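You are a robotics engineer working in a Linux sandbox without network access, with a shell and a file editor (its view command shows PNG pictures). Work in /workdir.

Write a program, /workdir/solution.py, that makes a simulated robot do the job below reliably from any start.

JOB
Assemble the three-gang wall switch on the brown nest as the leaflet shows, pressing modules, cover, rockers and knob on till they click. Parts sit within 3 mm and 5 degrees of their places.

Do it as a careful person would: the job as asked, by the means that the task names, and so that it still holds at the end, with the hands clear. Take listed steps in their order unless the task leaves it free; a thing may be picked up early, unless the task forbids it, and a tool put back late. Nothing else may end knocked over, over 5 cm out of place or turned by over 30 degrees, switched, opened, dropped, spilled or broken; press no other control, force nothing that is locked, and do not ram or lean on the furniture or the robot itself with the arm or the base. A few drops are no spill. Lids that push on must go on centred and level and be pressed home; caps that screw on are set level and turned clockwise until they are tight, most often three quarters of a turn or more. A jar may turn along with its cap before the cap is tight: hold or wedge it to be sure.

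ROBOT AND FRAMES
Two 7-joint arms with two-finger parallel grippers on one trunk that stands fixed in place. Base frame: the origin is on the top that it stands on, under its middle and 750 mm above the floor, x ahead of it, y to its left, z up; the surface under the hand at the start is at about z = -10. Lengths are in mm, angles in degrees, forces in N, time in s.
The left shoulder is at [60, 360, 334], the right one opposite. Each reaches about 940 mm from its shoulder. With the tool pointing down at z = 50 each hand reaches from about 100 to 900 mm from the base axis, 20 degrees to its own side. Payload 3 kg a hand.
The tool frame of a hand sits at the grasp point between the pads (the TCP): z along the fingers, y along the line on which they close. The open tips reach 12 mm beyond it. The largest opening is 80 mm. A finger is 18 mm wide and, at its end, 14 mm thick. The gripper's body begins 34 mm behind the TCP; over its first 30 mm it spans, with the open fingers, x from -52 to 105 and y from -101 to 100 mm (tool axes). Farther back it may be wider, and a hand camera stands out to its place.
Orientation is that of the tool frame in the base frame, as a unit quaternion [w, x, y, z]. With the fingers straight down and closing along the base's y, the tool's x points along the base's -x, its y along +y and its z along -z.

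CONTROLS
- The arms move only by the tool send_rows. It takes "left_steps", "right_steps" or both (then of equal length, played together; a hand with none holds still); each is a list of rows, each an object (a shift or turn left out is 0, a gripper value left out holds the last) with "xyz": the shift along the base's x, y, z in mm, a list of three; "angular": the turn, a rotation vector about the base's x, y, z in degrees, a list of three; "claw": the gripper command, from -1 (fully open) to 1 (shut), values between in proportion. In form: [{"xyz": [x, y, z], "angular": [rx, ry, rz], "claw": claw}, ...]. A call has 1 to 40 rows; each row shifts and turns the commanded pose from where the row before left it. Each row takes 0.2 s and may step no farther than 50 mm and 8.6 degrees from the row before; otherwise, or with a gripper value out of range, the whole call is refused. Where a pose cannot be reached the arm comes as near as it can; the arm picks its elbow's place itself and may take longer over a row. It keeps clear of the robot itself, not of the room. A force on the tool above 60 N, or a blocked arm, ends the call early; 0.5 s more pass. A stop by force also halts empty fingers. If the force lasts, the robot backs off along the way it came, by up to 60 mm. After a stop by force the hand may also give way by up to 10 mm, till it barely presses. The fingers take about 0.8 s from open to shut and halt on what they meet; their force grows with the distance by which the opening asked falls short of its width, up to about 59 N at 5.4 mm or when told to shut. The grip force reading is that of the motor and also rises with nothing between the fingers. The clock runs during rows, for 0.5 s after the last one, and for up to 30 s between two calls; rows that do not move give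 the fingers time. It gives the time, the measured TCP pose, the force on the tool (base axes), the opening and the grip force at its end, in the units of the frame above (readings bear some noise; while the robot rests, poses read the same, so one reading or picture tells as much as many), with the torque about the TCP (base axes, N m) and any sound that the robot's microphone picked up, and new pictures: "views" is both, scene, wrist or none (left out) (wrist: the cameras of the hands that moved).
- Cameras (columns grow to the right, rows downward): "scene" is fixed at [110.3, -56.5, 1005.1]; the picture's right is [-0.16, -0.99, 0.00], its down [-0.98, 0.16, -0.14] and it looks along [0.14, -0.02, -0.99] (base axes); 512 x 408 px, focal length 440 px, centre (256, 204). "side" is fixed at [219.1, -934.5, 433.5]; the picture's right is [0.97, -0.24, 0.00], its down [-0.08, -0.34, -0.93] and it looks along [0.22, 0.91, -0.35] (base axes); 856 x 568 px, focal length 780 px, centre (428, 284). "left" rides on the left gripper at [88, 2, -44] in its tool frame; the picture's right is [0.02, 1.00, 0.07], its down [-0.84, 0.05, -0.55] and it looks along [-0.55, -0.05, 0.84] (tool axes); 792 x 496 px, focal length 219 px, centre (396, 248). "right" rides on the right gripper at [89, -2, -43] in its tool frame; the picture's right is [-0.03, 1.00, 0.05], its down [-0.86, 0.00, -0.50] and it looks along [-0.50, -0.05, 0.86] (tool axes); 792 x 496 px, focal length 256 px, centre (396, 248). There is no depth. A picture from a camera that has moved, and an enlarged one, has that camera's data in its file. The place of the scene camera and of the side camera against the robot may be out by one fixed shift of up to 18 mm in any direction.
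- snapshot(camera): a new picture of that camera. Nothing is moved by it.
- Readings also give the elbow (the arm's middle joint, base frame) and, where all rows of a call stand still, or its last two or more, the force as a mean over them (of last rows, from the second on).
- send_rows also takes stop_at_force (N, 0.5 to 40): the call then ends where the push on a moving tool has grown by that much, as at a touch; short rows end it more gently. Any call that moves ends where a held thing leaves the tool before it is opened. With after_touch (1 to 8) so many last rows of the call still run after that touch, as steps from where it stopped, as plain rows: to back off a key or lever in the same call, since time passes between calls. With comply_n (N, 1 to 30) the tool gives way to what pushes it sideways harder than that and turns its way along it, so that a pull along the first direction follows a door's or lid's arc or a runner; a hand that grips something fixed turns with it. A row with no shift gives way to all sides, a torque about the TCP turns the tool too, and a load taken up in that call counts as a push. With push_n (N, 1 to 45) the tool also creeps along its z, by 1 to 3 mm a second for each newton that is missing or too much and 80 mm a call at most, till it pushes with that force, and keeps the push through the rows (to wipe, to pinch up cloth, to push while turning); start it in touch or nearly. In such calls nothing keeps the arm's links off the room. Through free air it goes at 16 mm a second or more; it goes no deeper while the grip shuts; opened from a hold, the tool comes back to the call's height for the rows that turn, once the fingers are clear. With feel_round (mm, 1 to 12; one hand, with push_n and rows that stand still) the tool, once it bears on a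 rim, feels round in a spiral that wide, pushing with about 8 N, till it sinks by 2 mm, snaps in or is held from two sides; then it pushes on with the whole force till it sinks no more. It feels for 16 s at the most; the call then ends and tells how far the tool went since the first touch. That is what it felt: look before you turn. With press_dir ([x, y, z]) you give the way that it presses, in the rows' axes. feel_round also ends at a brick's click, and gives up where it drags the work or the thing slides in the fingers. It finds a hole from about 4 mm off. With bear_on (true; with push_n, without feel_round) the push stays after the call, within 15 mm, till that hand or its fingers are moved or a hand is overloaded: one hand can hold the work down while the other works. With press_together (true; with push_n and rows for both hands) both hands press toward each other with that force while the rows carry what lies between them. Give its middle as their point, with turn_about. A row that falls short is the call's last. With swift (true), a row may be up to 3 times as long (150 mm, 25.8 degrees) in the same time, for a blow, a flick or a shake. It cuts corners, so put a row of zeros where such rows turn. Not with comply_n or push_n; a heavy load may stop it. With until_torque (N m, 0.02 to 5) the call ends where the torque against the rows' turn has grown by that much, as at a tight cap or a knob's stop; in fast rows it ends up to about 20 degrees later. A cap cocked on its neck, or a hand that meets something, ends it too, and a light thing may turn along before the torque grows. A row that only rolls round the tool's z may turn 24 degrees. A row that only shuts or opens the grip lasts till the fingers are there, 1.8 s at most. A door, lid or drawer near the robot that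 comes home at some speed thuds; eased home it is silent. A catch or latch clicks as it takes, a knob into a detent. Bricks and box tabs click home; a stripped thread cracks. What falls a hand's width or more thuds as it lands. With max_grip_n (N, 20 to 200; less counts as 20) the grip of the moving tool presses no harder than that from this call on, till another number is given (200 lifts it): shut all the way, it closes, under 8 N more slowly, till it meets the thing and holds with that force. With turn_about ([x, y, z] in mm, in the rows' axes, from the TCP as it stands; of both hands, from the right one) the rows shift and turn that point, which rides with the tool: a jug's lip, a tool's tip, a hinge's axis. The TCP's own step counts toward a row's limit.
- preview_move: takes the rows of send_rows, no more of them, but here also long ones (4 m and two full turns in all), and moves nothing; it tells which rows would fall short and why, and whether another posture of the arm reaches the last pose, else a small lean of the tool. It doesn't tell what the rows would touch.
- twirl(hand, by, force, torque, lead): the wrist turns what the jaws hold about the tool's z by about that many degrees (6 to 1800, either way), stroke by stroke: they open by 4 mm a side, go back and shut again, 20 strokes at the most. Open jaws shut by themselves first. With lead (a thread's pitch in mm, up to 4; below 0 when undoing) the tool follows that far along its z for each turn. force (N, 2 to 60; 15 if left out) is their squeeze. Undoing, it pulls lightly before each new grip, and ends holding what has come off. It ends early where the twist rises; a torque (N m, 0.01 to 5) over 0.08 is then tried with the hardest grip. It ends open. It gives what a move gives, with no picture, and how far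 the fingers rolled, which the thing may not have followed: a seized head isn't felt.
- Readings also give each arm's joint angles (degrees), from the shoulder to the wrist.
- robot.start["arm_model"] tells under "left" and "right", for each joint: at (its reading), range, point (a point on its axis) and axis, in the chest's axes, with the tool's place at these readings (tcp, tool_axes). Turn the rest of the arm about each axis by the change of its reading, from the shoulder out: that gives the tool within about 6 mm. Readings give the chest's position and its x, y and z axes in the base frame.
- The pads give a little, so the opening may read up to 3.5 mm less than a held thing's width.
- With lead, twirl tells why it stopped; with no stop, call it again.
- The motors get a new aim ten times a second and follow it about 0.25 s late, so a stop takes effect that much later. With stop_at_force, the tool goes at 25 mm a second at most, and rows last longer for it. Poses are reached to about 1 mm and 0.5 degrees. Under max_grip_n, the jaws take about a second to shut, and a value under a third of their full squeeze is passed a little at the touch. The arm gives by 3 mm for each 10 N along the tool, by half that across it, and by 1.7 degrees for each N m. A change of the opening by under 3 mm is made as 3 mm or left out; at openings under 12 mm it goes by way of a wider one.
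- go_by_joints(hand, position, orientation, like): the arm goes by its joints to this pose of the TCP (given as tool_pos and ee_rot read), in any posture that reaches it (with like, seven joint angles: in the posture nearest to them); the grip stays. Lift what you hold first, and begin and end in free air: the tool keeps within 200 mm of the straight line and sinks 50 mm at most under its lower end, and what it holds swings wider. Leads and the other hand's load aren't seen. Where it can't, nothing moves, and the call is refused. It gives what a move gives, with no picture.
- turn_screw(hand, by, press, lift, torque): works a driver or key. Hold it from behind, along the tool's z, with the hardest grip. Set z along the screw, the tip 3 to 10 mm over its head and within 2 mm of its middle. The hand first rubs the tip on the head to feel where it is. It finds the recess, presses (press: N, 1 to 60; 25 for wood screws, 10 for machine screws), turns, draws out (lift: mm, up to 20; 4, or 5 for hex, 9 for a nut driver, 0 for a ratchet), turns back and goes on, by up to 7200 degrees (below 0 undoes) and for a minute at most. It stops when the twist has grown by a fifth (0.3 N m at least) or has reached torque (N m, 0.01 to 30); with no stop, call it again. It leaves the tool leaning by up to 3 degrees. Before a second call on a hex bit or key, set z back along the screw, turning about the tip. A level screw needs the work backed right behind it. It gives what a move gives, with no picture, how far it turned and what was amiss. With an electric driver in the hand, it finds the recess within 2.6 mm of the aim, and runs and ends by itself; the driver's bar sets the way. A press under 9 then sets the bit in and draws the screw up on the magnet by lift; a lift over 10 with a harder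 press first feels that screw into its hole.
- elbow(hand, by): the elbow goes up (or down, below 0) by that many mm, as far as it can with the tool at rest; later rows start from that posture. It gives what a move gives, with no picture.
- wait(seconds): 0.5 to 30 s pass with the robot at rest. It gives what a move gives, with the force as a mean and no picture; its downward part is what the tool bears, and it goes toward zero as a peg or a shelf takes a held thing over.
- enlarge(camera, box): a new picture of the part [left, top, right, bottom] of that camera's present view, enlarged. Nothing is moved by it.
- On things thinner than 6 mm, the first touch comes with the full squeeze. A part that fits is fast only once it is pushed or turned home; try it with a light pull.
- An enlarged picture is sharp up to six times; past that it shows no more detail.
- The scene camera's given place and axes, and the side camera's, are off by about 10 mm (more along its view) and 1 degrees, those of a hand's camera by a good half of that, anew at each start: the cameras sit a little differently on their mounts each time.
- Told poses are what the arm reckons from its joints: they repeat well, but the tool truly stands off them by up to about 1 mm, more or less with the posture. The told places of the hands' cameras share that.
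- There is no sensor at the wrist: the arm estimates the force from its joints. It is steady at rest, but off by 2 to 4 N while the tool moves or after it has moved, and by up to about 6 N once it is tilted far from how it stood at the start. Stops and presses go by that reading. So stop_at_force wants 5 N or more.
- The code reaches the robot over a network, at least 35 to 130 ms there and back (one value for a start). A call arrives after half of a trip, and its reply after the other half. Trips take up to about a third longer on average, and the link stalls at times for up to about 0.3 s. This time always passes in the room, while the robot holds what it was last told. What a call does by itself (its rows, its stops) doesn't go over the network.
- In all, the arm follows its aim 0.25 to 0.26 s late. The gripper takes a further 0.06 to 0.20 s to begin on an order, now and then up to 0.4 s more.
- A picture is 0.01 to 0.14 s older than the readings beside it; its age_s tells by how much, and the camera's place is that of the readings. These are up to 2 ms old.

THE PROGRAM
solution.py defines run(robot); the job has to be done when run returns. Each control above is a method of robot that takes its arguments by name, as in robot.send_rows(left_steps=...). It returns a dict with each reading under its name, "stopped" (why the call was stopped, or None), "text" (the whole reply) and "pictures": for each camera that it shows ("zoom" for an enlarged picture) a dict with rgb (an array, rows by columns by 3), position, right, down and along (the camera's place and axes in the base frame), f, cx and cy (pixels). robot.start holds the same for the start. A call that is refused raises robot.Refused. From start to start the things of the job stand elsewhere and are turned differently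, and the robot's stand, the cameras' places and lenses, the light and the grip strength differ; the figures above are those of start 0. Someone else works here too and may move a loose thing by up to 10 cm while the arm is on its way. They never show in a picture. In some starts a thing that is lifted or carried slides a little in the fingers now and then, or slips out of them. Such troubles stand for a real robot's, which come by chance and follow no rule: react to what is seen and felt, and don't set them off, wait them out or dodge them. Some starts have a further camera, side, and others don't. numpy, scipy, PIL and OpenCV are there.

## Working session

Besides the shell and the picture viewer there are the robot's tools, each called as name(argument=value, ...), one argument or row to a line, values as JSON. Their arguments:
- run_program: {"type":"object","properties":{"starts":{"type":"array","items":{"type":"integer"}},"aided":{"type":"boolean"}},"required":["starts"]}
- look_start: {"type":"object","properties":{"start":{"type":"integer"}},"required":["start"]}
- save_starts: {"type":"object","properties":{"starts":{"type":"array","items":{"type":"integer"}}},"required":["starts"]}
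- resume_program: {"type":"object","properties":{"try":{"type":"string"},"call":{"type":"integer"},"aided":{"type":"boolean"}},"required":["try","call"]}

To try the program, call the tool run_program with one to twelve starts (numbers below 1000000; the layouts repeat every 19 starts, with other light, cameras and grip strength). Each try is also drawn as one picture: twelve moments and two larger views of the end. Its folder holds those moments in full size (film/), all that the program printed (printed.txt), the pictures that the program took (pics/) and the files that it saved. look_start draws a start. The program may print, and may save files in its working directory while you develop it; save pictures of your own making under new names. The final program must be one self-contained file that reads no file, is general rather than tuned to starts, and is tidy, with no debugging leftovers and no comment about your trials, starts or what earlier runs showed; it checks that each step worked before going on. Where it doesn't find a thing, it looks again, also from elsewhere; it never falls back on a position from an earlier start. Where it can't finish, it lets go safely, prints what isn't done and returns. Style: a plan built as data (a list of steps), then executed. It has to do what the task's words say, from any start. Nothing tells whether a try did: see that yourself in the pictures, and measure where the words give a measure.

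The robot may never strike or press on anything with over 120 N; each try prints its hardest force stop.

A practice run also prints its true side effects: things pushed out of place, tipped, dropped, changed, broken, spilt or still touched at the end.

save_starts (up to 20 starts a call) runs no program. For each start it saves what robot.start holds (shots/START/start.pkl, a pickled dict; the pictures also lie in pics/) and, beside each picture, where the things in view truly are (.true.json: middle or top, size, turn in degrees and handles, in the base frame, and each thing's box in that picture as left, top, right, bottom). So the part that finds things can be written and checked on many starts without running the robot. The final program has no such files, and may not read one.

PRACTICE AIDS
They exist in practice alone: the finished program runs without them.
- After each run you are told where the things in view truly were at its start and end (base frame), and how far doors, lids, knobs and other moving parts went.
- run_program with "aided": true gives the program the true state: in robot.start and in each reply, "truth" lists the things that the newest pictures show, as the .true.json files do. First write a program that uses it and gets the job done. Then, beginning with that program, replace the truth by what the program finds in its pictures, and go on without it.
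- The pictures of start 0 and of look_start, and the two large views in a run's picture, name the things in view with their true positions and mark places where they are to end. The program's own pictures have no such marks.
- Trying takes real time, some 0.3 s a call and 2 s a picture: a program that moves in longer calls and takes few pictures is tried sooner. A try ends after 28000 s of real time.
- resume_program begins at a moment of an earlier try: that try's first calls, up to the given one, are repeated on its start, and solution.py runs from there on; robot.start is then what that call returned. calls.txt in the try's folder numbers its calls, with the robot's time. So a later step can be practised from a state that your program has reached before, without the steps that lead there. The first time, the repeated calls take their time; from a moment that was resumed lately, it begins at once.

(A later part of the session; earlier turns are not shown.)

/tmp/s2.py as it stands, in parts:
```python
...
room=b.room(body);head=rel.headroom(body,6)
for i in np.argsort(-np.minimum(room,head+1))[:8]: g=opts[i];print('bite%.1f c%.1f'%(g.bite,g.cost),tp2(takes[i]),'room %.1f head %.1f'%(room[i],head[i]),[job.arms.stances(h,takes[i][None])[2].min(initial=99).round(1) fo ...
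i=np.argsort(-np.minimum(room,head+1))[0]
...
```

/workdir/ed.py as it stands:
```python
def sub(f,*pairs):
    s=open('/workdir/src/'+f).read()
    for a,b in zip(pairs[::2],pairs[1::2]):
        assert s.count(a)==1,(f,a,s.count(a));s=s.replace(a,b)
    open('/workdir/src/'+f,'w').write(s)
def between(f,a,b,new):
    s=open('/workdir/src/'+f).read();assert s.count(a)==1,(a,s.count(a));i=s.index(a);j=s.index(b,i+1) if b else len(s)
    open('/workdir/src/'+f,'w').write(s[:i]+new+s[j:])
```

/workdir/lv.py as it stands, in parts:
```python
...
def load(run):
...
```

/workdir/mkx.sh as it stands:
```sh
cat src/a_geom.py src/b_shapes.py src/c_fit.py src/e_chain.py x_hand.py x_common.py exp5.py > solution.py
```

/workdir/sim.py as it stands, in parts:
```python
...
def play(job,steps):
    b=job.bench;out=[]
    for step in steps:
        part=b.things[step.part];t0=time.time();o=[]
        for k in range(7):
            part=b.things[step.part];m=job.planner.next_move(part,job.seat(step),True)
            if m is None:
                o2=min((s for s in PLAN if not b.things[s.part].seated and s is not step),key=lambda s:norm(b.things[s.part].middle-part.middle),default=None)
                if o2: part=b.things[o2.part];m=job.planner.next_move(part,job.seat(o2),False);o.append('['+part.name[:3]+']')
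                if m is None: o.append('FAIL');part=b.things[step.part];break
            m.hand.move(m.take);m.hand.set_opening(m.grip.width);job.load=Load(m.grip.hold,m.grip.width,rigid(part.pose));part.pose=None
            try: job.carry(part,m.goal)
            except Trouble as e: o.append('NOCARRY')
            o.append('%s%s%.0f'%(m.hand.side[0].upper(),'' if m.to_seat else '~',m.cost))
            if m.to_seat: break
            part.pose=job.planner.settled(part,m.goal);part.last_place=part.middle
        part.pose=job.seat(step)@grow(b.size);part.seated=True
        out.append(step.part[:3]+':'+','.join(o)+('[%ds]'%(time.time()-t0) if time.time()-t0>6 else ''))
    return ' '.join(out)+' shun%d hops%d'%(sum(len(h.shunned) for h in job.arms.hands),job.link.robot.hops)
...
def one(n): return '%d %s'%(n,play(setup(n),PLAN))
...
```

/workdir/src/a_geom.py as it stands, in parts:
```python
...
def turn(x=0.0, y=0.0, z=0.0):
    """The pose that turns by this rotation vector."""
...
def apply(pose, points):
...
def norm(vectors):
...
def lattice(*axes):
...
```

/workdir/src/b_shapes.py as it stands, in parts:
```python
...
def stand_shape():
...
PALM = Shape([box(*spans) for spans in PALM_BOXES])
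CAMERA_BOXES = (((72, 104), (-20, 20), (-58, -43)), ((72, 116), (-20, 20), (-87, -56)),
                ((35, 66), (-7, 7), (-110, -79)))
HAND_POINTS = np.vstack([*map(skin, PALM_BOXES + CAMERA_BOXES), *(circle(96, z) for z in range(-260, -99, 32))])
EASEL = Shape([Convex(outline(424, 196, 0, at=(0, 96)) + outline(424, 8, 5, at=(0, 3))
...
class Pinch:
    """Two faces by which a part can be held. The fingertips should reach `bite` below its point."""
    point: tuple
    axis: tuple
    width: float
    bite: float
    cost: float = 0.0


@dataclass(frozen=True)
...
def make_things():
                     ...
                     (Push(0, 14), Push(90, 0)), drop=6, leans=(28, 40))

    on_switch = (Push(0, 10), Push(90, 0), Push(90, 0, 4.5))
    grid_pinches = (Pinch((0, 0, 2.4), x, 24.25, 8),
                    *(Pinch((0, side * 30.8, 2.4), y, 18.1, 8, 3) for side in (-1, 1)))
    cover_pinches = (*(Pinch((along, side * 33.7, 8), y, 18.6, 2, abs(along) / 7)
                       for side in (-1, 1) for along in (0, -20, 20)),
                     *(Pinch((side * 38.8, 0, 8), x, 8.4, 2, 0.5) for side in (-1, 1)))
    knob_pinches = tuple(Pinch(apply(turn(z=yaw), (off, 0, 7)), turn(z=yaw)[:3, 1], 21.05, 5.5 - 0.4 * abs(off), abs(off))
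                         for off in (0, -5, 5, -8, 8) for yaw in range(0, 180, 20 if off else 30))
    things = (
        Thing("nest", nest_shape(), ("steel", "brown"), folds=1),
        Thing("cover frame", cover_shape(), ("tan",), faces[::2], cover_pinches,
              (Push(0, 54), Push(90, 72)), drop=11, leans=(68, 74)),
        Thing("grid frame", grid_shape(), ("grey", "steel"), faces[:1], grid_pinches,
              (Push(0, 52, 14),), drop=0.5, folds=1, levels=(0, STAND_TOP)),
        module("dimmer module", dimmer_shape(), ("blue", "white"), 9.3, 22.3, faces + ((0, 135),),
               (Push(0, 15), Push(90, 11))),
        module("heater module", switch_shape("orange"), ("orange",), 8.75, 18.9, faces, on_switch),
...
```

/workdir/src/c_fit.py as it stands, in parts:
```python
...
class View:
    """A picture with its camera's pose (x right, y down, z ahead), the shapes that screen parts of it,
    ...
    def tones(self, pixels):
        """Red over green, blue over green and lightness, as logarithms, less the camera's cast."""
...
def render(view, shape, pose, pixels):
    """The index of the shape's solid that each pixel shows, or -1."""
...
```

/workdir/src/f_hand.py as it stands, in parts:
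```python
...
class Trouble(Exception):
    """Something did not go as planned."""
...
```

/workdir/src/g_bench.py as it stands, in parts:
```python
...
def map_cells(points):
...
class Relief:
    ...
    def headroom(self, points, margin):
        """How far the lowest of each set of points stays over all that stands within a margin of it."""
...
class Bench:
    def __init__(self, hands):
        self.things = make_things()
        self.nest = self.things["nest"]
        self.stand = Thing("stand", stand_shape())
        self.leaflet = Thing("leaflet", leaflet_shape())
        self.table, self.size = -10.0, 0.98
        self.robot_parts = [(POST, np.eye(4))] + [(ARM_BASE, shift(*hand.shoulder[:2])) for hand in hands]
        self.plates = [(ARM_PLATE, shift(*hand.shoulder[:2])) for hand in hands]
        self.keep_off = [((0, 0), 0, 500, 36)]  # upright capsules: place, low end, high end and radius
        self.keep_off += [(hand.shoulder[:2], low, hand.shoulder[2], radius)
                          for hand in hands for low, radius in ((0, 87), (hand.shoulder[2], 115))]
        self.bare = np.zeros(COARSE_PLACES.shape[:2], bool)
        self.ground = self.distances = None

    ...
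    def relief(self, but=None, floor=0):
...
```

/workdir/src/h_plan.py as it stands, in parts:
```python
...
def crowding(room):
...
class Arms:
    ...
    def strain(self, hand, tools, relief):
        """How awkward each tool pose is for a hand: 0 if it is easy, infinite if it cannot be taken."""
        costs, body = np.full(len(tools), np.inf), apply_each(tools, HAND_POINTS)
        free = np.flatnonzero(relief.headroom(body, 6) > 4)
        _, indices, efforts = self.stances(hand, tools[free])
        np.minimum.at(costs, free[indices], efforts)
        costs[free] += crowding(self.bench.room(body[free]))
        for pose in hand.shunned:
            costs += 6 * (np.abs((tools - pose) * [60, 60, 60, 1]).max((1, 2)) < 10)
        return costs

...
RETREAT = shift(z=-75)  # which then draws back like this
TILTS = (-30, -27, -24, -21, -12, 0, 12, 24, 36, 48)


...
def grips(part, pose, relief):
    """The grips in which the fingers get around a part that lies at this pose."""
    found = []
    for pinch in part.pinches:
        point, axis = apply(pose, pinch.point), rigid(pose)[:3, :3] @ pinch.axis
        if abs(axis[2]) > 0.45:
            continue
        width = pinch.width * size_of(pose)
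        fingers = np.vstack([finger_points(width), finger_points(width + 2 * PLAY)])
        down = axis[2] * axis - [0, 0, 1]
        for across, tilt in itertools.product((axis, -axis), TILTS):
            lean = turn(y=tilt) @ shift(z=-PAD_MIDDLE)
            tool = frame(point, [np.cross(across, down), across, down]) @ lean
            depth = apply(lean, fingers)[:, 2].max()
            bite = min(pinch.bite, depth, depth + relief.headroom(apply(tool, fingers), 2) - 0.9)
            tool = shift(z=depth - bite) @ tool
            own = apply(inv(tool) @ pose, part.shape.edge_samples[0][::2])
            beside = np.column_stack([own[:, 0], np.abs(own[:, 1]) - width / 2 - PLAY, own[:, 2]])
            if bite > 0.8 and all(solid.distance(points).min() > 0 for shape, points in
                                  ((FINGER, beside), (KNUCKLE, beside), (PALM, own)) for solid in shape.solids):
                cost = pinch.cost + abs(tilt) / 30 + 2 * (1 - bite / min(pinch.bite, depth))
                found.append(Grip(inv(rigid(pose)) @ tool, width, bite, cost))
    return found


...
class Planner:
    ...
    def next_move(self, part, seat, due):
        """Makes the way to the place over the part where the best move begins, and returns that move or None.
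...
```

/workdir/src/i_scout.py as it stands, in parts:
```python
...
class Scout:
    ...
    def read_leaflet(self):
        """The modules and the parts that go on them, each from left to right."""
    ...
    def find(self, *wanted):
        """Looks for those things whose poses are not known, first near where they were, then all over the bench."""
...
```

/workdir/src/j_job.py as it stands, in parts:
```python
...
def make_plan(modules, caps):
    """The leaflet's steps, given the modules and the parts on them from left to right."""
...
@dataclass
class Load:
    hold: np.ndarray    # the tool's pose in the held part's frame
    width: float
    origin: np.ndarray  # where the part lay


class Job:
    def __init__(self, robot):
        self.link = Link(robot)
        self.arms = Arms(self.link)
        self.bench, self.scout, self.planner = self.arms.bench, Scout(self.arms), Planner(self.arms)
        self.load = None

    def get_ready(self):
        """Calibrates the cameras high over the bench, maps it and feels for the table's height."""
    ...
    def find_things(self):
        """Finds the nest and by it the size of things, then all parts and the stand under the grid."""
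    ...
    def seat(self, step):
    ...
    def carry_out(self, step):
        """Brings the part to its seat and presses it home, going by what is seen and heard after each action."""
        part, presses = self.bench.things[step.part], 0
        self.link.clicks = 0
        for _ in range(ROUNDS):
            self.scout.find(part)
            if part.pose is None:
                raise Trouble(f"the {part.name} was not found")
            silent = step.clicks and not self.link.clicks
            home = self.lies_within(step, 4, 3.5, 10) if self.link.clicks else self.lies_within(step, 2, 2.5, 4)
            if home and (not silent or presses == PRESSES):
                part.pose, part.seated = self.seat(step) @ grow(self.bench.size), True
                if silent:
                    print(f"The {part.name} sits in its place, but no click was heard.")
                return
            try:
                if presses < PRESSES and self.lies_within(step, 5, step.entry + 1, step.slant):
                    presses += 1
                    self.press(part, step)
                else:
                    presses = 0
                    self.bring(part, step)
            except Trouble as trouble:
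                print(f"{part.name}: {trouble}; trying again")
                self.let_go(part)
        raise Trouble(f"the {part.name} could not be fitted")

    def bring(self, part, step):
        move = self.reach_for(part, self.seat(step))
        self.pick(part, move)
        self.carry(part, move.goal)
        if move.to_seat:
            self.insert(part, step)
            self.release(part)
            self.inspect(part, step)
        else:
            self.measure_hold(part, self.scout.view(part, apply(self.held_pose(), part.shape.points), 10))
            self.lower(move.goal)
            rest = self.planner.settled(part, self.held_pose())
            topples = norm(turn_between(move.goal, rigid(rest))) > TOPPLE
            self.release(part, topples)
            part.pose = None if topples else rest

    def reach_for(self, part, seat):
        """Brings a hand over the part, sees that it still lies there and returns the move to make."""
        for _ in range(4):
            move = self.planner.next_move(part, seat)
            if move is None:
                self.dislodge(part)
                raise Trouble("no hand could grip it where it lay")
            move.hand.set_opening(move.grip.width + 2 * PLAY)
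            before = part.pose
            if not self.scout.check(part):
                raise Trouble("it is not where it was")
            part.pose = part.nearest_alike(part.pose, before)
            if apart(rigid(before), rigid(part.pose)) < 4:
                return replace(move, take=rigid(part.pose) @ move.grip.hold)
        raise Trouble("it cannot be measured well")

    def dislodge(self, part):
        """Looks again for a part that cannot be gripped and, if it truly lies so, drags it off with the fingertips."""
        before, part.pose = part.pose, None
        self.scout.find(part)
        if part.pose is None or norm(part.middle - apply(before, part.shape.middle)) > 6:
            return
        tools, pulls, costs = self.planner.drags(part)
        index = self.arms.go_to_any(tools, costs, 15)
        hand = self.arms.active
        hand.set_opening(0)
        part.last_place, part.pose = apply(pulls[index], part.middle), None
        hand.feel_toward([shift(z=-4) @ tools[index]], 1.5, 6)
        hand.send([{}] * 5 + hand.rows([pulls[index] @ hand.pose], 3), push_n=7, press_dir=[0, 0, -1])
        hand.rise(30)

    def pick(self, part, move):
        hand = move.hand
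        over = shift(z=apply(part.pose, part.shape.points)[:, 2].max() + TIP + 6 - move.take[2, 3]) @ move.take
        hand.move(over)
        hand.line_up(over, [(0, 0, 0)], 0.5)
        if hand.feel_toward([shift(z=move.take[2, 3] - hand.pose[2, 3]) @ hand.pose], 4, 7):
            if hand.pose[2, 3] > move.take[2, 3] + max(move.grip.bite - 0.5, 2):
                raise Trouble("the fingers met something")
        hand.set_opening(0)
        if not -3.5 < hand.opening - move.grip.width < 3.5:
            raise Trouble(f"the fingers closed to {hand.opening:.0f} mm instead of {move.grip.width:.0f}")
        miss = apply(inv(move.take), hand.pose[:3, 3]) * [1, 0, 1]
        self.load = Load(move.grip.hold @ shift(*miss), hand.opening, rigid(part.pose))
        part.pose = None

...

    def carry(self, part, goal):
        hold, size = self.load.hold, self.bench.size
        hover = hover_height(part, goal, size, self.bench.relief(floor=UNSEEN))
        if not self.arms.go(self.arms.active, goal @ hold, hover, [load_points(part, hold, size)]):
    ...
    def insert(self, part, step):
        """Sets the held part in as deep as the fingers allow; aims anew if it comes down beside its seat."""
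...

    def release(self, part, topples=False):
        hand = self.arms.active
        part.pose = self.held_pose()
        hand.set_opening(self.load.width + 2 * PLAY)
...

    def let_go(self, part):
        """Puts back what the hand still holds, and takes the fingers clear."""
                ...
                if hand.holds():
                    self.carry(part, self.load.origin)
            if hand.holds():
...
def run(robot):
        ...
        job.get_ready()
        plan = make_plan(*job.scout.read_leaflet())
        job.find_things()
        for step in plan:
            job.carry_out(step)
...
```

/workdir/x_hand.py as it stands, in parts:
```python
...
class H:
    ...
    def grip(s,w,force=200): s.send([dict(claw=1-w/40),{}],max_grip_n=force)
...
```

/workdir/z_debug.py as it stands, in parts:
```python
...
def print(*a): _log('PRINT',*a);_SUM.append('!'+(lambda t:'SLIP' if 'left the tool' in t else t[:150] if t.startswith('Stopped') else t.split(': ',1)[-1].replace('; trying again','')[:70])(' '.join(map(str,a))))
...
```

run_program(
  starts=[16],
  aided=true,
)

```text
start 16: the program ran to its end; ended at 20 s after 46 calls; force stops 0; side effects: none; picture: runs/042_start16/film.png
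truly, at the start (base frame, mm): grid frame middle [328.0, 93.0, 14.0], turned -97.0 degrees; light switch module middle [238.0, -301.0, 10.0], turned 24.0 degrees; dimmer module middle [452.0, -13.0, 10.0], turned -86.0 degrees; heater switch module middle [283.0, 14.0, 10.0], turned -5.0 degrees; cover frame middle [478.0, 102.0, 5.0], turned -142.0 degrees; white rocker middle [213.0, -120.0, 4.0], turned -172.0 degrees; red rocker middle [273.0, -67.0, 4.0], turned -102.0 degrees; dimmer knob middle [480.0, -127.0, 6.0], turned 43.0 degrees; switch bench bin middle [669.0, 277.0, 30.0], turned -99.0 degrees; switch leaflet middle [645.0, -90.0, 134.0], turned -93.0 degrees; boxed wall switch middle [579.0, -475.0, 88.0], turned -129.0 degrees; boxed wall switch middle [580.0, -476.0, 52.0], turned -132.0 degrees; boxed wall switch middle [582.0, -478.0, 17.0], turned -135.0 degrees; switch bench bin middle [764.0, 499.0, 30.0], turned -86.0 degrees
truly, at the end (base frame, mm): grid frame middle [328.0, 93.0, 14.0], turned -97.0 degrees; light switch module middle [238.0, -301.0, 10.0], turned 24.0 degrees; dimmer module middle [452.0, -13.0, 10.0], turned -86.0 degrees; heater switch module middle [283.0, 14.0, 10.0], turned -5.0 degrees; cover frame middle [478.0, 102.0, 5.0], turned -142.0 degrees; white rocker middle [213.0, -120.0, 4.0], turned -172.0 degrees; red rocker middle [273.0, -67.0, 4.0], turned -102.0 degrees; dimmer knob middle [480.0, -127.0, 6.0], turned 43.0 degrees; switch leaflet middle [645.0, -90.0, 134.0], turned -93.0 degrees; boxed wall switch middle [579.0, -475.0, 88.0], turned -129.0 degrees; boxed wall switch middle [580.0, -476.0, 52.0], turned -132.0 degrees; boxed wall switch middle [582.0, -478.0, 17.0], turned -135.0 degrees
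[  50.    26.1   17.3  112.    14.4   50.7 -119.2]
-21 t-24 129,129,129,-,- | t-27 126,127,126,-,- | t-30 124,124,123,-,- | t-33 121,121,120,-,-
0 t-24 132,130,128,129,130 | t-27 128,127,125,125,127 | t-30 125,123,122,122,124 | t-33 122,120,118,118,120
```

```bash
cd /workdir && cat > e1.py <<'E'
from ed import *
between('b_shapes.py','CAMERA_BOXES = (','HAND_POINTS =','''CAMERA_BOXES = (((72, 105), (-20, 20), (-87, -55)), ((35, 66), (-7, 7), (-110, -79)))
''')
between('b_shapes.py','    knob_pinches = ','    things = (','''    knob_pinches = (*(Pinch((0, 0, 7), turn(z=yaw)[:3, 1], 21.05, 5.5) for yaw in range(0, 180, 30)),
                    *(Pinch(apply(turn(z=yaw), (6.5, 0, 11)), turn(z=yaw)[:3, 1], 21.05, 2.6, 12, tilts=(56,))
                      for yaw in range(0, 360, 10)))
''')
sub('b_shapes.py','''    bite: float
    cost: float = 0.0
''','''    bite: float
    cost: float = 0.0
    tilts: tuple = (-27, -24, -21, -12, 0, 12, 24, 36, 48)
''')
sub('g_bench.py','((0, 87), (hand.shoulder[2], 115))','((0, 95), (hand.shoulder[2], 120))','0, 500, 36)','0, 500, 40)')
sub('h_plan.py','TILTS = (-30, -27, -24, -21, -12, 0, 12, 24, 36, 48)\n','','(axis, -axis), TILTS','(axis, -axis), pinch.tilts',
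'''        free = np.flatnonzero(relief.headroom(body, 6) > 4)
''','''        headroom = relief.headroom(body, 6)
        free = np.flatnonzero(headroom > 1)
''','''costs[free] += crowding(self.bench.room(body[free]))''','''costs[free] += crowding(self.bench.room(body[free])) + np.maximum(7 - headroom[free], 0)''')
E
python3 e1.py; OMP_NUM_THREADS=1 python3 /tmp/s2.py | head -6;  OMP_NUM_THREADS=1 timeout 570 python3 sim.py
```

```text
[ 159.  -398.     4.8] 128 -2.0
bite2.6 c13.9 [ 165.6 -404.1   19.9] yaw-43 tilt56 room 1.7 head 5.6 [np.float64(99.0), np.float64(0.8)]
bite2.6 c13.9 [ 164.4 -405.2   19.9] yaw-53 tilt56 room -1.4 head 5.6 [np.float64(99.0), np.float64(0.9)]
bite2.6 c13.9 [ 167.9 -396.9   19.9] yaw7 tilt56 room -1.7 head 1.5 [np.float64(99.0), np.float64(0.9)]
bite2.6 c13.9 [ 167.6 -395.4   19.9] yaw17 tilt56 room -2.7 head 5.6 [np.float64(0.2), np.float64(1.0)]
bite2.6 c13.9 [ 163.1 -406.    19.9] yaw-63 tilt56 room -4.1 head 5.6 [np.float64(99.0), np.float64(1.1)]
0 gri:R2 dim:R~8,R4 hea:R~8,R4 lig:L~8,R3 cov:L2 red:L1 whi:L1 kno:L3 shun0 hops79
1 gri:R2 dim:R~9,R4 hea:L~10,L3 lig:R4 cov:R2 red:L1 whi:L2 kno:L1 shun0 hops78
2 gri:R2 dim:R4 hea:L3 lig:L~9,R3 cov:R2 red:L1 whi:L1 kno:L0 shun0 hops67
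3 gri:R2 dim:L~6,L3 hea:L3 lig:R3 cov:R2 red:L2 whi:L1 kno:L0 shun0 hops81
4 gri:R1 dim:R5 hea:R4 lig:L~9,R3 cov:R2 red:L1 whi:L1 kno:L1 shun0 hops83
5 gri:R1 dim:R~6,R4[8s] hea:L6 lig:R4 cov:R2 red:R2 whi:R2 kno:R2 shun0 hops74
6 gri:R1 dim:L3 hea:L4 lig:R4 cov:R2 red:L~4,L1[6s] whi:L1 kno:L0 shun0 hops87
7 gri:R2 dim:R4 hea:R~11,R4 lig:R3 cov:R2 red:R2 whi:L2 kno:L0 shun0 hops86
8 gri:R2 dim:R4 hea:L3 lig:L~5,R3[9s] cov:R2 red:R1 whi:R1 kno:R0 shun0 hops62
9 gri:R2 dim:L5 hea:L3 lig:L~5,R3 cov:R2 red:R1 whi:L1 kno:L0 shun0 hops69
10 gri:R2 dim:R~8,R3 hea:L3 lig:L~7,R3 cov:R2 red:L1 whi:R1 kno:L1 shun0 hops105
11 gri:R1 dim:R4 hea:L3 lig:L~7,R3 cov:R2 red:R2 whi:R10 kno:L0 shun0 hops65
12 gri:R2 dim:L3 hea:L4 lig:R4 cov:R2 red:L1 whi:L0 kno:L0 shun0 hops68
13 gri:R1 dim:L4 hea:R5 lig:R5 cov:R2 red:R1 whi:R0 kno:L0 shun3 hops83
14 gri:L2 dim:R~23,R~7,L1[16s] hea:L~24,L~11,L6[17s] lig:L~25,R~9,L4[17s] cov:L3 red:R~7,L5[13s] whi:R~7,L2[8s] kno:FAIL shun0 hops185
15 gri:R1 dim:R4 hea:L3 lig:L~8,R3 cov:R2 red:R1 whi:R1 kno:L0 shun0 hops91
16 gri:R2 dim:L4 hea:L3 lig:L~5,R3 cov:R2 red:R5 whi:L1 kno:L0 shun0 hops74
17 gri:R2 dim:L5 hea:L3 lig:R6 cov:R2 red:R1 whi:R2 kno:R1 shun0 hops58
18 gri:R2 dim:R~7,R3 hea:R4 lig:R4 cov:R2 red:L1 whi:L1 kno:L0 shun0 hops73
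```

```bash
cd /workdir && sed -i 's/np.argsort(-np.minimum(room,head+1))\[:8\]/np.argsort(-room)[:5]/' /tmp/s2.py && sed -i '/^i=np.argsort/,$d' /tmp/s2.py && cat >> /tmp/s2.py <<'E'
i=np.argmax(room);d=body[i][:,2]-rel.maps[6][map_cells(body[i])];print(HAND_POINTS[d.argmin()],body[i][d.argmin()],d.min())
E
OMP_NUM_THREADS=1 python3 /tmp/s2.py
```

```text
[ 159.  -398.     4.8] 128 -2.0
bite2.6 c13.9 [ 165.6 -404.1   19.9] yaw-43 tilt56 room 1.7 head 5.6 [np.float64(99.0), np.float64(0.8)]
bite2.6 c13.9 [ 164.4 -405.2   19.9] yaw-53 tilt56 room -1.4 head 5.6 [np.float64(99.0), np.float64(0.9)]
bite2.6 c13.9 [ 167.9 -396.9   19.9] yaw7 tilt56 room -1.7 head 1.5 [np.float64(99.0), np.float64(0.9)]
bite2.6 c13.9 [ 167.6 -395.4   19.9] yaw17 tilt56 room -2.7 head 5.6 [np.float64(0.2), np.float64(1.0)]
bite2.6 c13.9 [ 166.5 -402.9   19.9] yaw-33 tilt56 room -3.2 head -19.4 [np.float64(99.0), np.float64(0.8)]
[-52. -13. -48.] [ 207.1 -460.6    3.6] 5.636974812170703
```

```bash
cd /workdir && cat > e1.py <<'E'
from ed import *
sub('b_shapes.py','(6.5, 0, 11)), turn(z=yaw)[:3, 1], 21.05, 2.6, 12, tilts=(56,))\n                      for yaw in range(0, 360, 10)))',
'(off, 0, 11)), turn(z=yaw)[:3, 1], 21.05, 4, 2 * off, (56,))\n                      for off in (7, 9, 10) for yaw in range(0, 360, 5)))')
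E
python3 e1.py; sed -i 's/np.argsort(-room)\[:5\]/np.argsort(-np.minimum(room-5,head-1))[:6]/' /tmp/s2.py; OMP_NUM_THREADS=1 python3 /tmp/s2.py
```

```text
[ 159.  -398.     4.8] 313 -2.0
bite4.0 c21.9 [ 168.  -406.4   18.5] yaw-43 tilt56 room 4.9 head 4.2 [np.float64(99.0), np.float64(0.7)]
bite4.0 c19.9 [ 167.3 -405.8   18.5] yaw-43 tilt56 room 4.0 head 4.2 [np.float64(99.0), np.float64(0.8)]
bite4.0 c21.9 [ 167.3 -407.2   18.5] yaw-48 tilt56 room 3.3 head 4.2 [np.float64(99.0), np.float64(0.8)]
bite4.0 c19.9 [ 166.6 -406.5   18.5] yaw-48 tilt56 room 2.4 head 4.2 [np.float64(99.0), np.float64(0.8)]
bite4.0 c15.9 [ 165.9 -404.4   18.5] yaw-43 tilt56 room 2.2 head 4.2 [np.float64(99.0), np.float64(0.8)]
bite4.0 c21.9 [ 166.4 -407.9   18.5] yaw-53 tilt56 room 1.7 head 4.2 [np.float64(99.0), np.float64(0.8)]
[-52. -13. -48.] [ 209.5 -462.9    2.2] 4.2369748121707005
```

```bash
cd /workdir && cat > e1.py <<'E'
from ed import *
sub('b_shapes.py','for off in (7, 9, 10) for yaw in range(0, 360, 5)','for off in (7, 9) for yaw in range(0, 360, 4)')
sub('g_bench.py','((0, 95), (hand','((0, 93), (hand')
E
python3 e1.py; OMP_NUM_THREADS=1 python3 sim.py 14 11; sh mk.sh
```

```text
14 gri:L2 dim:R~23,R~7,L1[13s] hea:L~24,L~11,L6[14s] lig:L~25,R~9,L4[15s] cov:L3 red:R~7,L5[12s] whi:R~7,L2[7s] kno:R27[33s] shun0 hops195
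11 gri:R1 dim:R4 hea:L3 lig:L~7,R3 cov:R2 red:R2 whi:R10 kno:L0 shun0 hops65
```

run_program(
  starts=[11,14,17,18],
  aided=true,
)

```text
start 11: the program ran to its end; ended at 70 s after 78 calls; force stops 0; side effects: none; picture: runs/043_start11/film.png
truly, at the start (base frame, mm): grid frame middle [231.0, 128.0, 8.0], turned -88.0 degrees; light switch module middle [348.0, -168.0, 4.0], turned -149.0 degrees; dimmer module middle [192.0, 41.0, 4.0], turned -65.0 degrees; heater switch module middle [345.0, -238.0, 4.0], turned -163.0 degrees; cover frame middle [366.0, 255.0, -1.0], turned -101.0 degrees; white rocker middle [183.0, -370.0, -2.0], turned -64.0 degrees; red rocker middle [202.0, -101.0, -2.0], turned -30.0 degrees; dimmer knob middle [161.0, -174.0, 0.0], turned -42.0 degrees; switch leaflet middle [575.0, -65.0, 120.0], turned -68.0 degrees; switch bench bin middle [510.0, 385.0, 23.0], turned -124.0 degrees; boxed wall switch middle [625.0, -351.0, 95.0], turned -85.0 degrees; boxed wall switch middle [627.0, -351.0, 55.0], turned -88.0 degrees; boxed wall switch middle [629.0, -351.0, 14.0], turned -91.0 degrees; switch bench bin middle [523.0, 605.0, 23.0], turned -112.0 degrees
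truly, at the end (base frame, mm): grid frame middle [231.0, 128.0, 8.0], turned -88.0 degrees; light switch module middle [348.0, -168.0, 4.0], turned -149.0 degrees; dimmer module middle [192.0, 41.0, 4.0], turned -65.0 degrees; heater switch module middle [345.0, -238.0, 4.0], turned -163.0 degrees; cover frame middle [366.0, 255.0, -1.0], turned -101.0 degrees; white rocker middle [183.0, -370.0, -2.0], turned -64.0 degrees; red rocker middle [202.0, -101.0, -2.0], turned -30.0 degrees; dimmer knob middle [161.0, -174.0, 0.0], turned -42.0 degrees; switch bench bin middle [510.0, 385.0, 23.0], turned -124.0 degrees; switch leaflet middle [575.0, -65.0, 120.0], turned -68.0 degrees
CRASH TypeError("Planner.next_move() missing 1 required positional argument: 'due'") in g ldh wkr table -6.5 size 0.969 | 68 s

start 14: the program ran to its end; ended at 145 s after 144 calls; force stops 0; side effects: none; picture: runs/043_start14/film.png
truly, at the start (base frame, mm): grid frame middle [252.0, -121.0, 13.0], turned -96.0 degrees; light switch module middle [212.0, -237.0, 9.0], turned -31.0 degrees; dimmer module middle [365.0, -656.0, 9.0], turned -161.0 degrees; heater switch module middle [151.0, -248.0, 9.0], turned -72.0 degrees; cover frame middle [113.0, -145.0, 4.0], turned 3.0 degrees; white rocker middle [117.0, -494.0, 3.0], turned -118.0 degrees; red rocker middle [162.0, -645.0, 3.0], turned -83.0 degrees; dimmer knob middle [159.0, -398.0, 5.0], turned 67.0 degrees; switch bench bin middle [614.0, 93.0, 28.0], turned -73.0 degrees; switch leaflet middle [439.0, -354.0, 128.0], turned -105.0 degrees
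truly, at the end (base frame, mm): grid frame middle [252.0, -121.0, 13.0], turned -96.0 degrees; light switch module middle [212.0, -237.0, 9.0], turned -31.0 degrees; dimmer module middle [365.0, -656.0, 9.0], turned -161.0 degrees; heater switch module middle [151.0, -248.0, 9.0], turned -72.0 degrees; cover frame middle [113.0, -145.0, 4.0], turned 3.0 degrees; white rocker middle [117.0, -494.0, 3.0], turned -118.0 degrees; red rocker middle [162.0, -645.0, 3.0], turned -83.0 degrees; dimmer knob middle [159.0, -398.0, 5.0], turned 67.0 degrees; switch leaflet middle [439.0, -354.0, 128.0], turned -105.0 degrees; switch bench bin middle [614.0, 93.0, 28.0], turned -73.0 degrees
CRASH TypeError("Planner.next_move() missing 1 required positional argument: 'due'") in g ldh wkr table -1.4 size 0.969 | 146 s

start 17: the program ran to its end; ended at 93 s after 104 calls; force stops 0; side effects: none; picture: runs/043_start17/film.png
truly, at the start (base frame, mm): grid frame middle [286.0, 111.0, 10.0], turned -83.0 degrees; light switch module middle [365.0, 130.0, 6.0], turned -55.0 degrees; dimmer module middle [286.0, -187.0, 6.0], turned 53.0 degrees; heater switch module middle [432.0, -192.0, 6.0], turned 160.0 degrees; cover frame middle [420.0, 245.0, 1.0], turned 153.0 degrees; white rocker middle [525.0, -59.0, 0.0], turned -12.0 degrees; red rocker middle [460.0, -34.0, 0.0], turned 139.0 degrees; dimmer knob middle [525.0, -216.0, 3.0], turned -172.0 degrees; boxed wall switch middle [670.0, -354.0, 90.0], turned -117.0 degrees; switch bench bin middle [645.0, 392.0, 26.0], turned -92.0 degrees; boxed wall switch middle [672.0, -355.0, 53.0], turned -120.0 degrees; switch leaflet middle [654.0, -61.0, 121.0], turned -90.0 degrees; boxed wall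 switch middle [674.0, -356.0, 15.0], turned -123.0 degrees; switch bench bin middle [583.0, 599.0, 26.0], turned -74.0 degrees
truly, at the end (base frame, mm): grid frame middle [286.0, 111.0, 10.0], turned -83.0 degrees; light switch module middle [365.0, 130.0, 6.0], turned -55.0 degrees; dimmer module middle [286.0, -187.0, 6.0], turned 53.0 degrees; heater switch module middle [432.0, -192.0, 6.0], turned 160.0 degrees; cover frame middle [420.0, 245.0, 1.0], turned 153.0 degrees; white rocker middle [525.0, -59.0, 0.0], turned -12.0 degrees; red rocker middle [460.0, -34.0, 0.0], turned 139.0 degrees; dimmer knob middle [525.0, -216.0, 3.0], turned -172.0 degrees; switch leaflet middle [654.0, -61.0, 121.0], turned -90.0 degrees; switch bench bin middle [645.0, 392.0, 26.0], turned -92.0 degrees
CRASH TypeError("Planner.next_move() missing 1 required positional argument: 'due'") in g ldh wkr table -3.8 size 0.941 | 105 s

start 18: the program ran to its end; ended at 75 s after 78 calls; force stops 0; side effects: none; picture: runs/043_start18/film.png
truly, at the start (base frame, mm): grid frame middle [281.0, 49.0, 5.0], turned -90.0 degrees; light switch module middle [324.0, -378.0, 1.0], turned 157.0 degrees; dimmer module middle [458.0, -177.0, 1.0], turned -32.0 degrees; heater switch module middle [333.0, -246.0, 1.0], turned -55.0 degrees; cover frame middle [417.0, 107.0, -4.0], turned -7.0 degrees; white rocker middle [145.0, -155.0, -5.0], turned -143.0 degrees; red rocker middle [219.0, -107.0, -5.0], turned -178.0 degrees; dimmer knob middle [440.0, -253.0, -3.0], turned 93.0 degrees; switch leaflet middle [616.0, -176.0, 128.0], turned -93.0 degrees; boxed wall switch middle [642.0, -521.0, 90.0], turned -34.0 degrees; switch bench bin middle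 [603.0, 285.0, 20.0], turned -34.0 degrees; boxed wall switch middle [643.0, -519.0, 50.0], turned -37.0 degrees; boxed wall switch middle [644.0, -517.0, 10.0], turned -40.0 degrees
truly, at the end (base frame, mm): grid frame middle [281.0, 49.0, 5.0], turned -90.0 degrees; light switch module middle [324.0, -378.0, 1.0], turned 157.0 degrees; dimmer module middle [458.0, -177.0, 1.0], turned -32.0 degrees; heater switch module middle [333.0, -246.0, 1.0], turned -55.0 degrees; cover frame middle [417.0, 107.0, -4.0], turned -7.0 degrees; white rocker middle [145.0, -155.0, -5.0], turned -143.0 degrees; red rocker middle [219.0, -107.0, -5.0], turned -178.0 degrees; dimmer knob middle [440.0, -253.0, -3.0], turned 93.0 degrees; switch bench bin middle [603.0, 285.0, 20.0], turned -34.0 degrees; switch leaflet middle [616.0, -176.0, 128.0], turned -93.0 degrees
CRASH TypeError("Planner.next_move() missing 1 required positional argument: 'due'") in g ldh wkr table -9.3 size 0.974 | 73 s
```

```bash
cd /workdir && cat > e1.py <<'E'
from ed import *
sub('j_job.py','''class Load:
    hold''','''class Load:
    part: Thing
    hold''',
'''        self.load = None

    def get_ready''','''        self.plan, self.load = [], None

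    def get_ready''',
'''                    self.bring(part, step)
''','''                    if not self.bring(step):
                        self.make_room(part)
''','self.let_go(part)','self.let_go()',
'''    def bring(self, part, step):
        move = self.reach_for(part, self.seat(step))
        self.pick(part, move)
        self.carry(part, move.goal)
        if move.to_seat:
            self.insert(part, step)
            self.release(part)
''','''    def bring(self, step, due=True):
        """Takes the part to its seat or to where it lies handier. Tells whether a hand could get at it."""
        part = self.bench.things[step.part]
        move = self.reach_for(part, self.seat(step), due)
        if move is None:
            return False
        self.pick(part, move)
        self.carry(move.goal)
        if move.to_seat:
            self.insert(part, step)
            self.release()
''','''            self.release(part, topples)
            part.pose = None if topples else rest
''','''            self.release(topples)
            part.pose = None if topples else rest
        return True
''','''    def reach_for(self, part, seat):
        """Brings a hand over the part, sees that it still lies there and returns the move to make."""''',
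'''    def reach_for(self, part, seat, due):
        """Brings a hand over the part, sees that it still lies there and returns the move to make, if there is one."""''',
'''next_move(part, seat)
            if move is None:
                self.dislodge(part)
                raise Trouble("no hand could grip it where it lay")
''','''next_move(part, seat, due)
            if move is None:
                return None
''',
'''                raise Trouble("the fingers met something")''','''                hand.shunned.append(move.take)
                raise Trouble("the fingers met something")''',
'Load(move.grip.hold','Load(part, move.grip.hold',
'''    def carry(self, part, goal):
        hold, size = self.load.hold, self.bench.size''','''    def carry(self, goal):
        part, hold, size = self.load.part, self.load.hold, self.bench.size''',
'''    def release(self, part, topples=False):
        hand = self.arms.active
''','''    def release(self, topples=False):
        hand, part = self.arms.active, self.load.part
''','def let_go(self, part):','def let_go(self):','self.carry(part, self.load.origin)','self.carry(self.load.origin)',
'''                self.release(part)
            else:
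                part.last_place, self.load =''','''                self.release()
            else:
                self.load.part.last_place, self.load =''',
'''        plan = make_plan(*job.scout.read_leaflet())
        job.find_things()
        for step in plan:''','''        job.plan = make_plan(*job.scout.read_leaflet())
        job.find_things()
        for step in job.plan:''')
between('j_job.py','    def dislodge(','    def pick(','''    def make_room(self, part):
        """Looks again for a part that cannot be gripped and, if it truly lies so, lays a neighbour aside."""
        before, part.pose = part.middle, None
        self.scout.find(part)
        if part.pose is None or norm(part.middle - before) > 6:
            return
        gaps = {name: norm(thing.middle - before) - thing.shape.radius for name, thing in self.bench.things.items()
                if thing.pose is not None and not thing.seated and thing is not part}
        near = sorted((step for step in self.plan if gaps.get(step.part, np.inf) < 120), key=lambda step: gaps[step.part])
        if not any(self.bring(step, due=False) for step in near):
            raise Trouble("no hand can grip it where it lies")

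''')
sub('../sim.py','Load(m.grip','Load(part,m.grip','job.carry(part,m.goal)','job.carry(m.goal)')
E
python3 e1.py; sh mk.sh; sed -n '/^class View/,/^class EdgeProbe/p' src/c_fit.py; cat > /tmp/l.py <<'E'
import sys;sys.path.insert(0,'/workdir')
from dev import *
T=make_things();S={k:t.shape for k,t in T.items()};S['stand']=stand_shape()
for d in sorted(glob.glob('/workdir/runs/03[4-8]*/log.pkl')+glob.glob('/workdir/runs/043*[78]/log.pkl')):
    L=pickle.load(open(d,'rb'));o={}
    for f in L['fits']:
        n=f['name']
        if n not in('nest','stand','grid frame','white rocker','light module') or f['q']<(0.72 if n[0] in 'wl' else 0.5) or len(o.get(n,{}))>=2 or f['view'] in o.get(n,{}): continue
        v=L['views'][f['view']];V=View(cv2.imdecode(v['jpg'],1),v['pose'],v['focal'],v['centre'],[],v['cast'],v['mat'])
        px=lattice(*(np.arange(0.,l,4) for l in V.size)).reshape(-1,2);r=render(V,S[n],f['pose'],px)
        m=r==(2 if n=='stand' else 0) if n[0] in 'nsg' else (r>=0)&(r<2+(n[0]=='l'))
        if m.sum()>50: o.setdefault(n,{})[f['view']]='/'.join('%.0f'%(10*x) for x in np.percentile(V.tones(px[m])[:,2],[10,50,90]))
    print(d.split('/')[3][4:],' '.join(n[:2]+':'+','.join(x.values()) for n,x in sorted(o.items())))
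E
python3 /tmp/l.py
```

```text
class View:
    """A picture with its camera's pose (x right, y down, z ahead), the shapes that screen parts of it,
    its colour cast and the tint that the mat has in it."""

    def __init__(self, rgb, pose, focal, centre, screens=(), cast=0.0, mat=None):
        self.rgb, self.pose, self.focal, self.cast, self.mat = rgb, pose, focal, cast, mat
        self.centre, self.screens = np.array(centre, float), list(screens)
        self.size = np.array(rgb.shape[1::-1])
        self.slopes = {}

    def project(self, points):
        seen = apply(inv(self.pose), points)
        return self.centre + self.focal * seen[..., :2] / np.maximum(seen[..., 2:], 1e-3)

    def rays(self, pixels):
        flat = (np.asarray(pixels, float) - self.centre) / self.focal
        return np.concatenate([flat, np.ones_like(flat[..., :1])], -1) @ self.pose[:3, :3].T

    def on_level(self, pixels, z):
        rays = self.rays(pixels)
        return self.pose[:3, 3] + rays * (z - self.pose[2, 3]) / np.minimum(rays[..., 2:], -1e-3)

    def pixels_per_mm(self, point):
        return self.focal / max(apply(inv(self.pose), point)[2], 1.0)

    def contains(self, pixels, margin=0):
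        return np.all((pixels >= margin) & (pixels <= self.size - 1 - margin), -1)

    def hidden(self, points, screens):
        covered = np.zeros(len(points), bool)
        for shape, pose in screens:
            origin = apply(inv(pose), self.pose[:3, 3])
            rays = apply(inv(pose), points) - origin
            near = norm(np.cross(rays, shape.middle - origin)) < shape.radius * norm(rays)
            if near.any():
                covered[near] |= shape.cast(origin, rays[near])[0] < 1 - 0.3 / norm(rays[near])
        return covered

    @cached_property
    def smooth(self):
        return cv2.GaussianBlur(self.rgb.astype(np.float32), (0, 0), np.clip(self.focal / 800, 0.6, 1.5))

    def tones(self, pixels):
        """Red over green, blue over green and lightness, as logarithms, less the camera's cast."""
        columns, rows = np.moveaxis(np.clip(pixels + 0.5, 0, self.size - 1).astype(int), -1, 0)
        red, green, blue = np.moveaxis(np.log(self.smooth[rows, columns] + 4), -1, 0)
        return np.stack([red - green, blue - green, (red + green + blue) / 3], -1) - self.cast

    def slope(self, blur):
        """The colour steps along the picture's columns and rows, at this blur in pixels."""
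        if blur not in self.slopes:
            tone = np.log(cv2.GaussianBlur(self.rgb.astype(np.float32), (0, 0), 0.7) + 20)
            tone = cv2.GaussianBlur(tone, (0, 0), blur)
            gain = np.hypot(blur, 1.0) * 2.5 / 8
            self.slopes[blur] = [gain * cv2.Sobel(tone, cv2.CV_32F, *axis) for axis in ((1, 0), (0, 1))]
        return self.slopes[blur]


def render(view, shape, pose, pixels):
    """The index of the shape's solid that each pixel shows, or -1."""
    back = inv(pose)
    origin, rays = apply(back, view.pose[:3, 3]), view.rays(pixels) @ back[:3, :3].T
    near = norm(np.cross(rays, shape.middle - origin)) < shape.radius * norm(rays)
    solids = np.full(near.shape, -1)
    if near.any():
        depth, solid = shape.cast(origin, rays[near])
        solids[near] = np.where(np.isfinite(depth), solid, -1)
    return solids


def sample(image, pixels):
    pixels = pixels.astype(np.float32)
    return cv2.remap(image, pixels[..., 0], pixels[..., 1], cv2.INTER_LINEAR)


class EdgeProbe:
start10 
start11 
start12 
start13 
start5 
start6 
start8 
start9 
start5 gr:-2/7/8,5/6/6 li:-7/-1/1 ne:6/8/9,5/8/9 wh:10/13/13,7/8/9
start8 gr:4/5/6,3/4/4 li:-9/-7/-2,-9/-1/0 ne:5/8/9,4/7/9 wh:7/10/11,-1/5/7
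start10 gr:-5/4/5,2/2/3 li:-13/-3/-2,-6/-3/-3 ne:4/7/8,3/7/8 wh:3/8/9
start11 gr:-2/6/7,3/4/4 li:-9/-5/-3,-8/-6/-0 ne:6/9/10,5/7/10 wh:6/11/11,10/10/11
start12 gr:-6/4/5,3/3/4 li:-10/-8/-3,-10/-4/-2 ne:4/7/7,2/5/7 wh:-1/10/10,-2/8/9
start13 gr:2/4/5,3/4/5 li:-8/-6/-4,-9/-3/-1 ne:6/10/11,3/7/9 st:3/7/9 wh:9/11/11,-2/8/9
start6 gr:2/5/5,3/4/4 li:-10/-8/-3,-10/-3/-1 ne:5/8/9,5/8/10 wh:8/9/11,-0/6/7
start9 gr:3/6/6,3/4/4 li:-14/-6/-5,-9/-8/-6 ne:4/7/8,4/7/8 wh:6/9/9,1/5/6
start11 gr:-2/7/7,4/5/5 li:-8/-5/-2,-8/-6/-0 ne:6/9/10,4/6/9 wh:6/11/11,10/11/11
start14 gr:2/3/4,1/2/3 ne:5/7/8,4/6/7 wh:-1/8/9
start15 gr:-3/7/7,4/5/5 li:-8/-3/-2,-8/-4/1 ne:6/9/11,5/9/10 wh:9/13/14,1/7/8
start16 gr:-5/3/4,1/2/2 li:-13/-5/-3,-10/-7/-4 ne:3/6/7,2/4/5 wh:5/8/8,1/9/9
start17 gr:-4/4/5,1/2/3 ne:5/8/9,3/6/8 wh:3/10/11
start18 gr:-1/6/6,3/4/5 ne:6/8/9,5/8/9 wh:7/10/11
```

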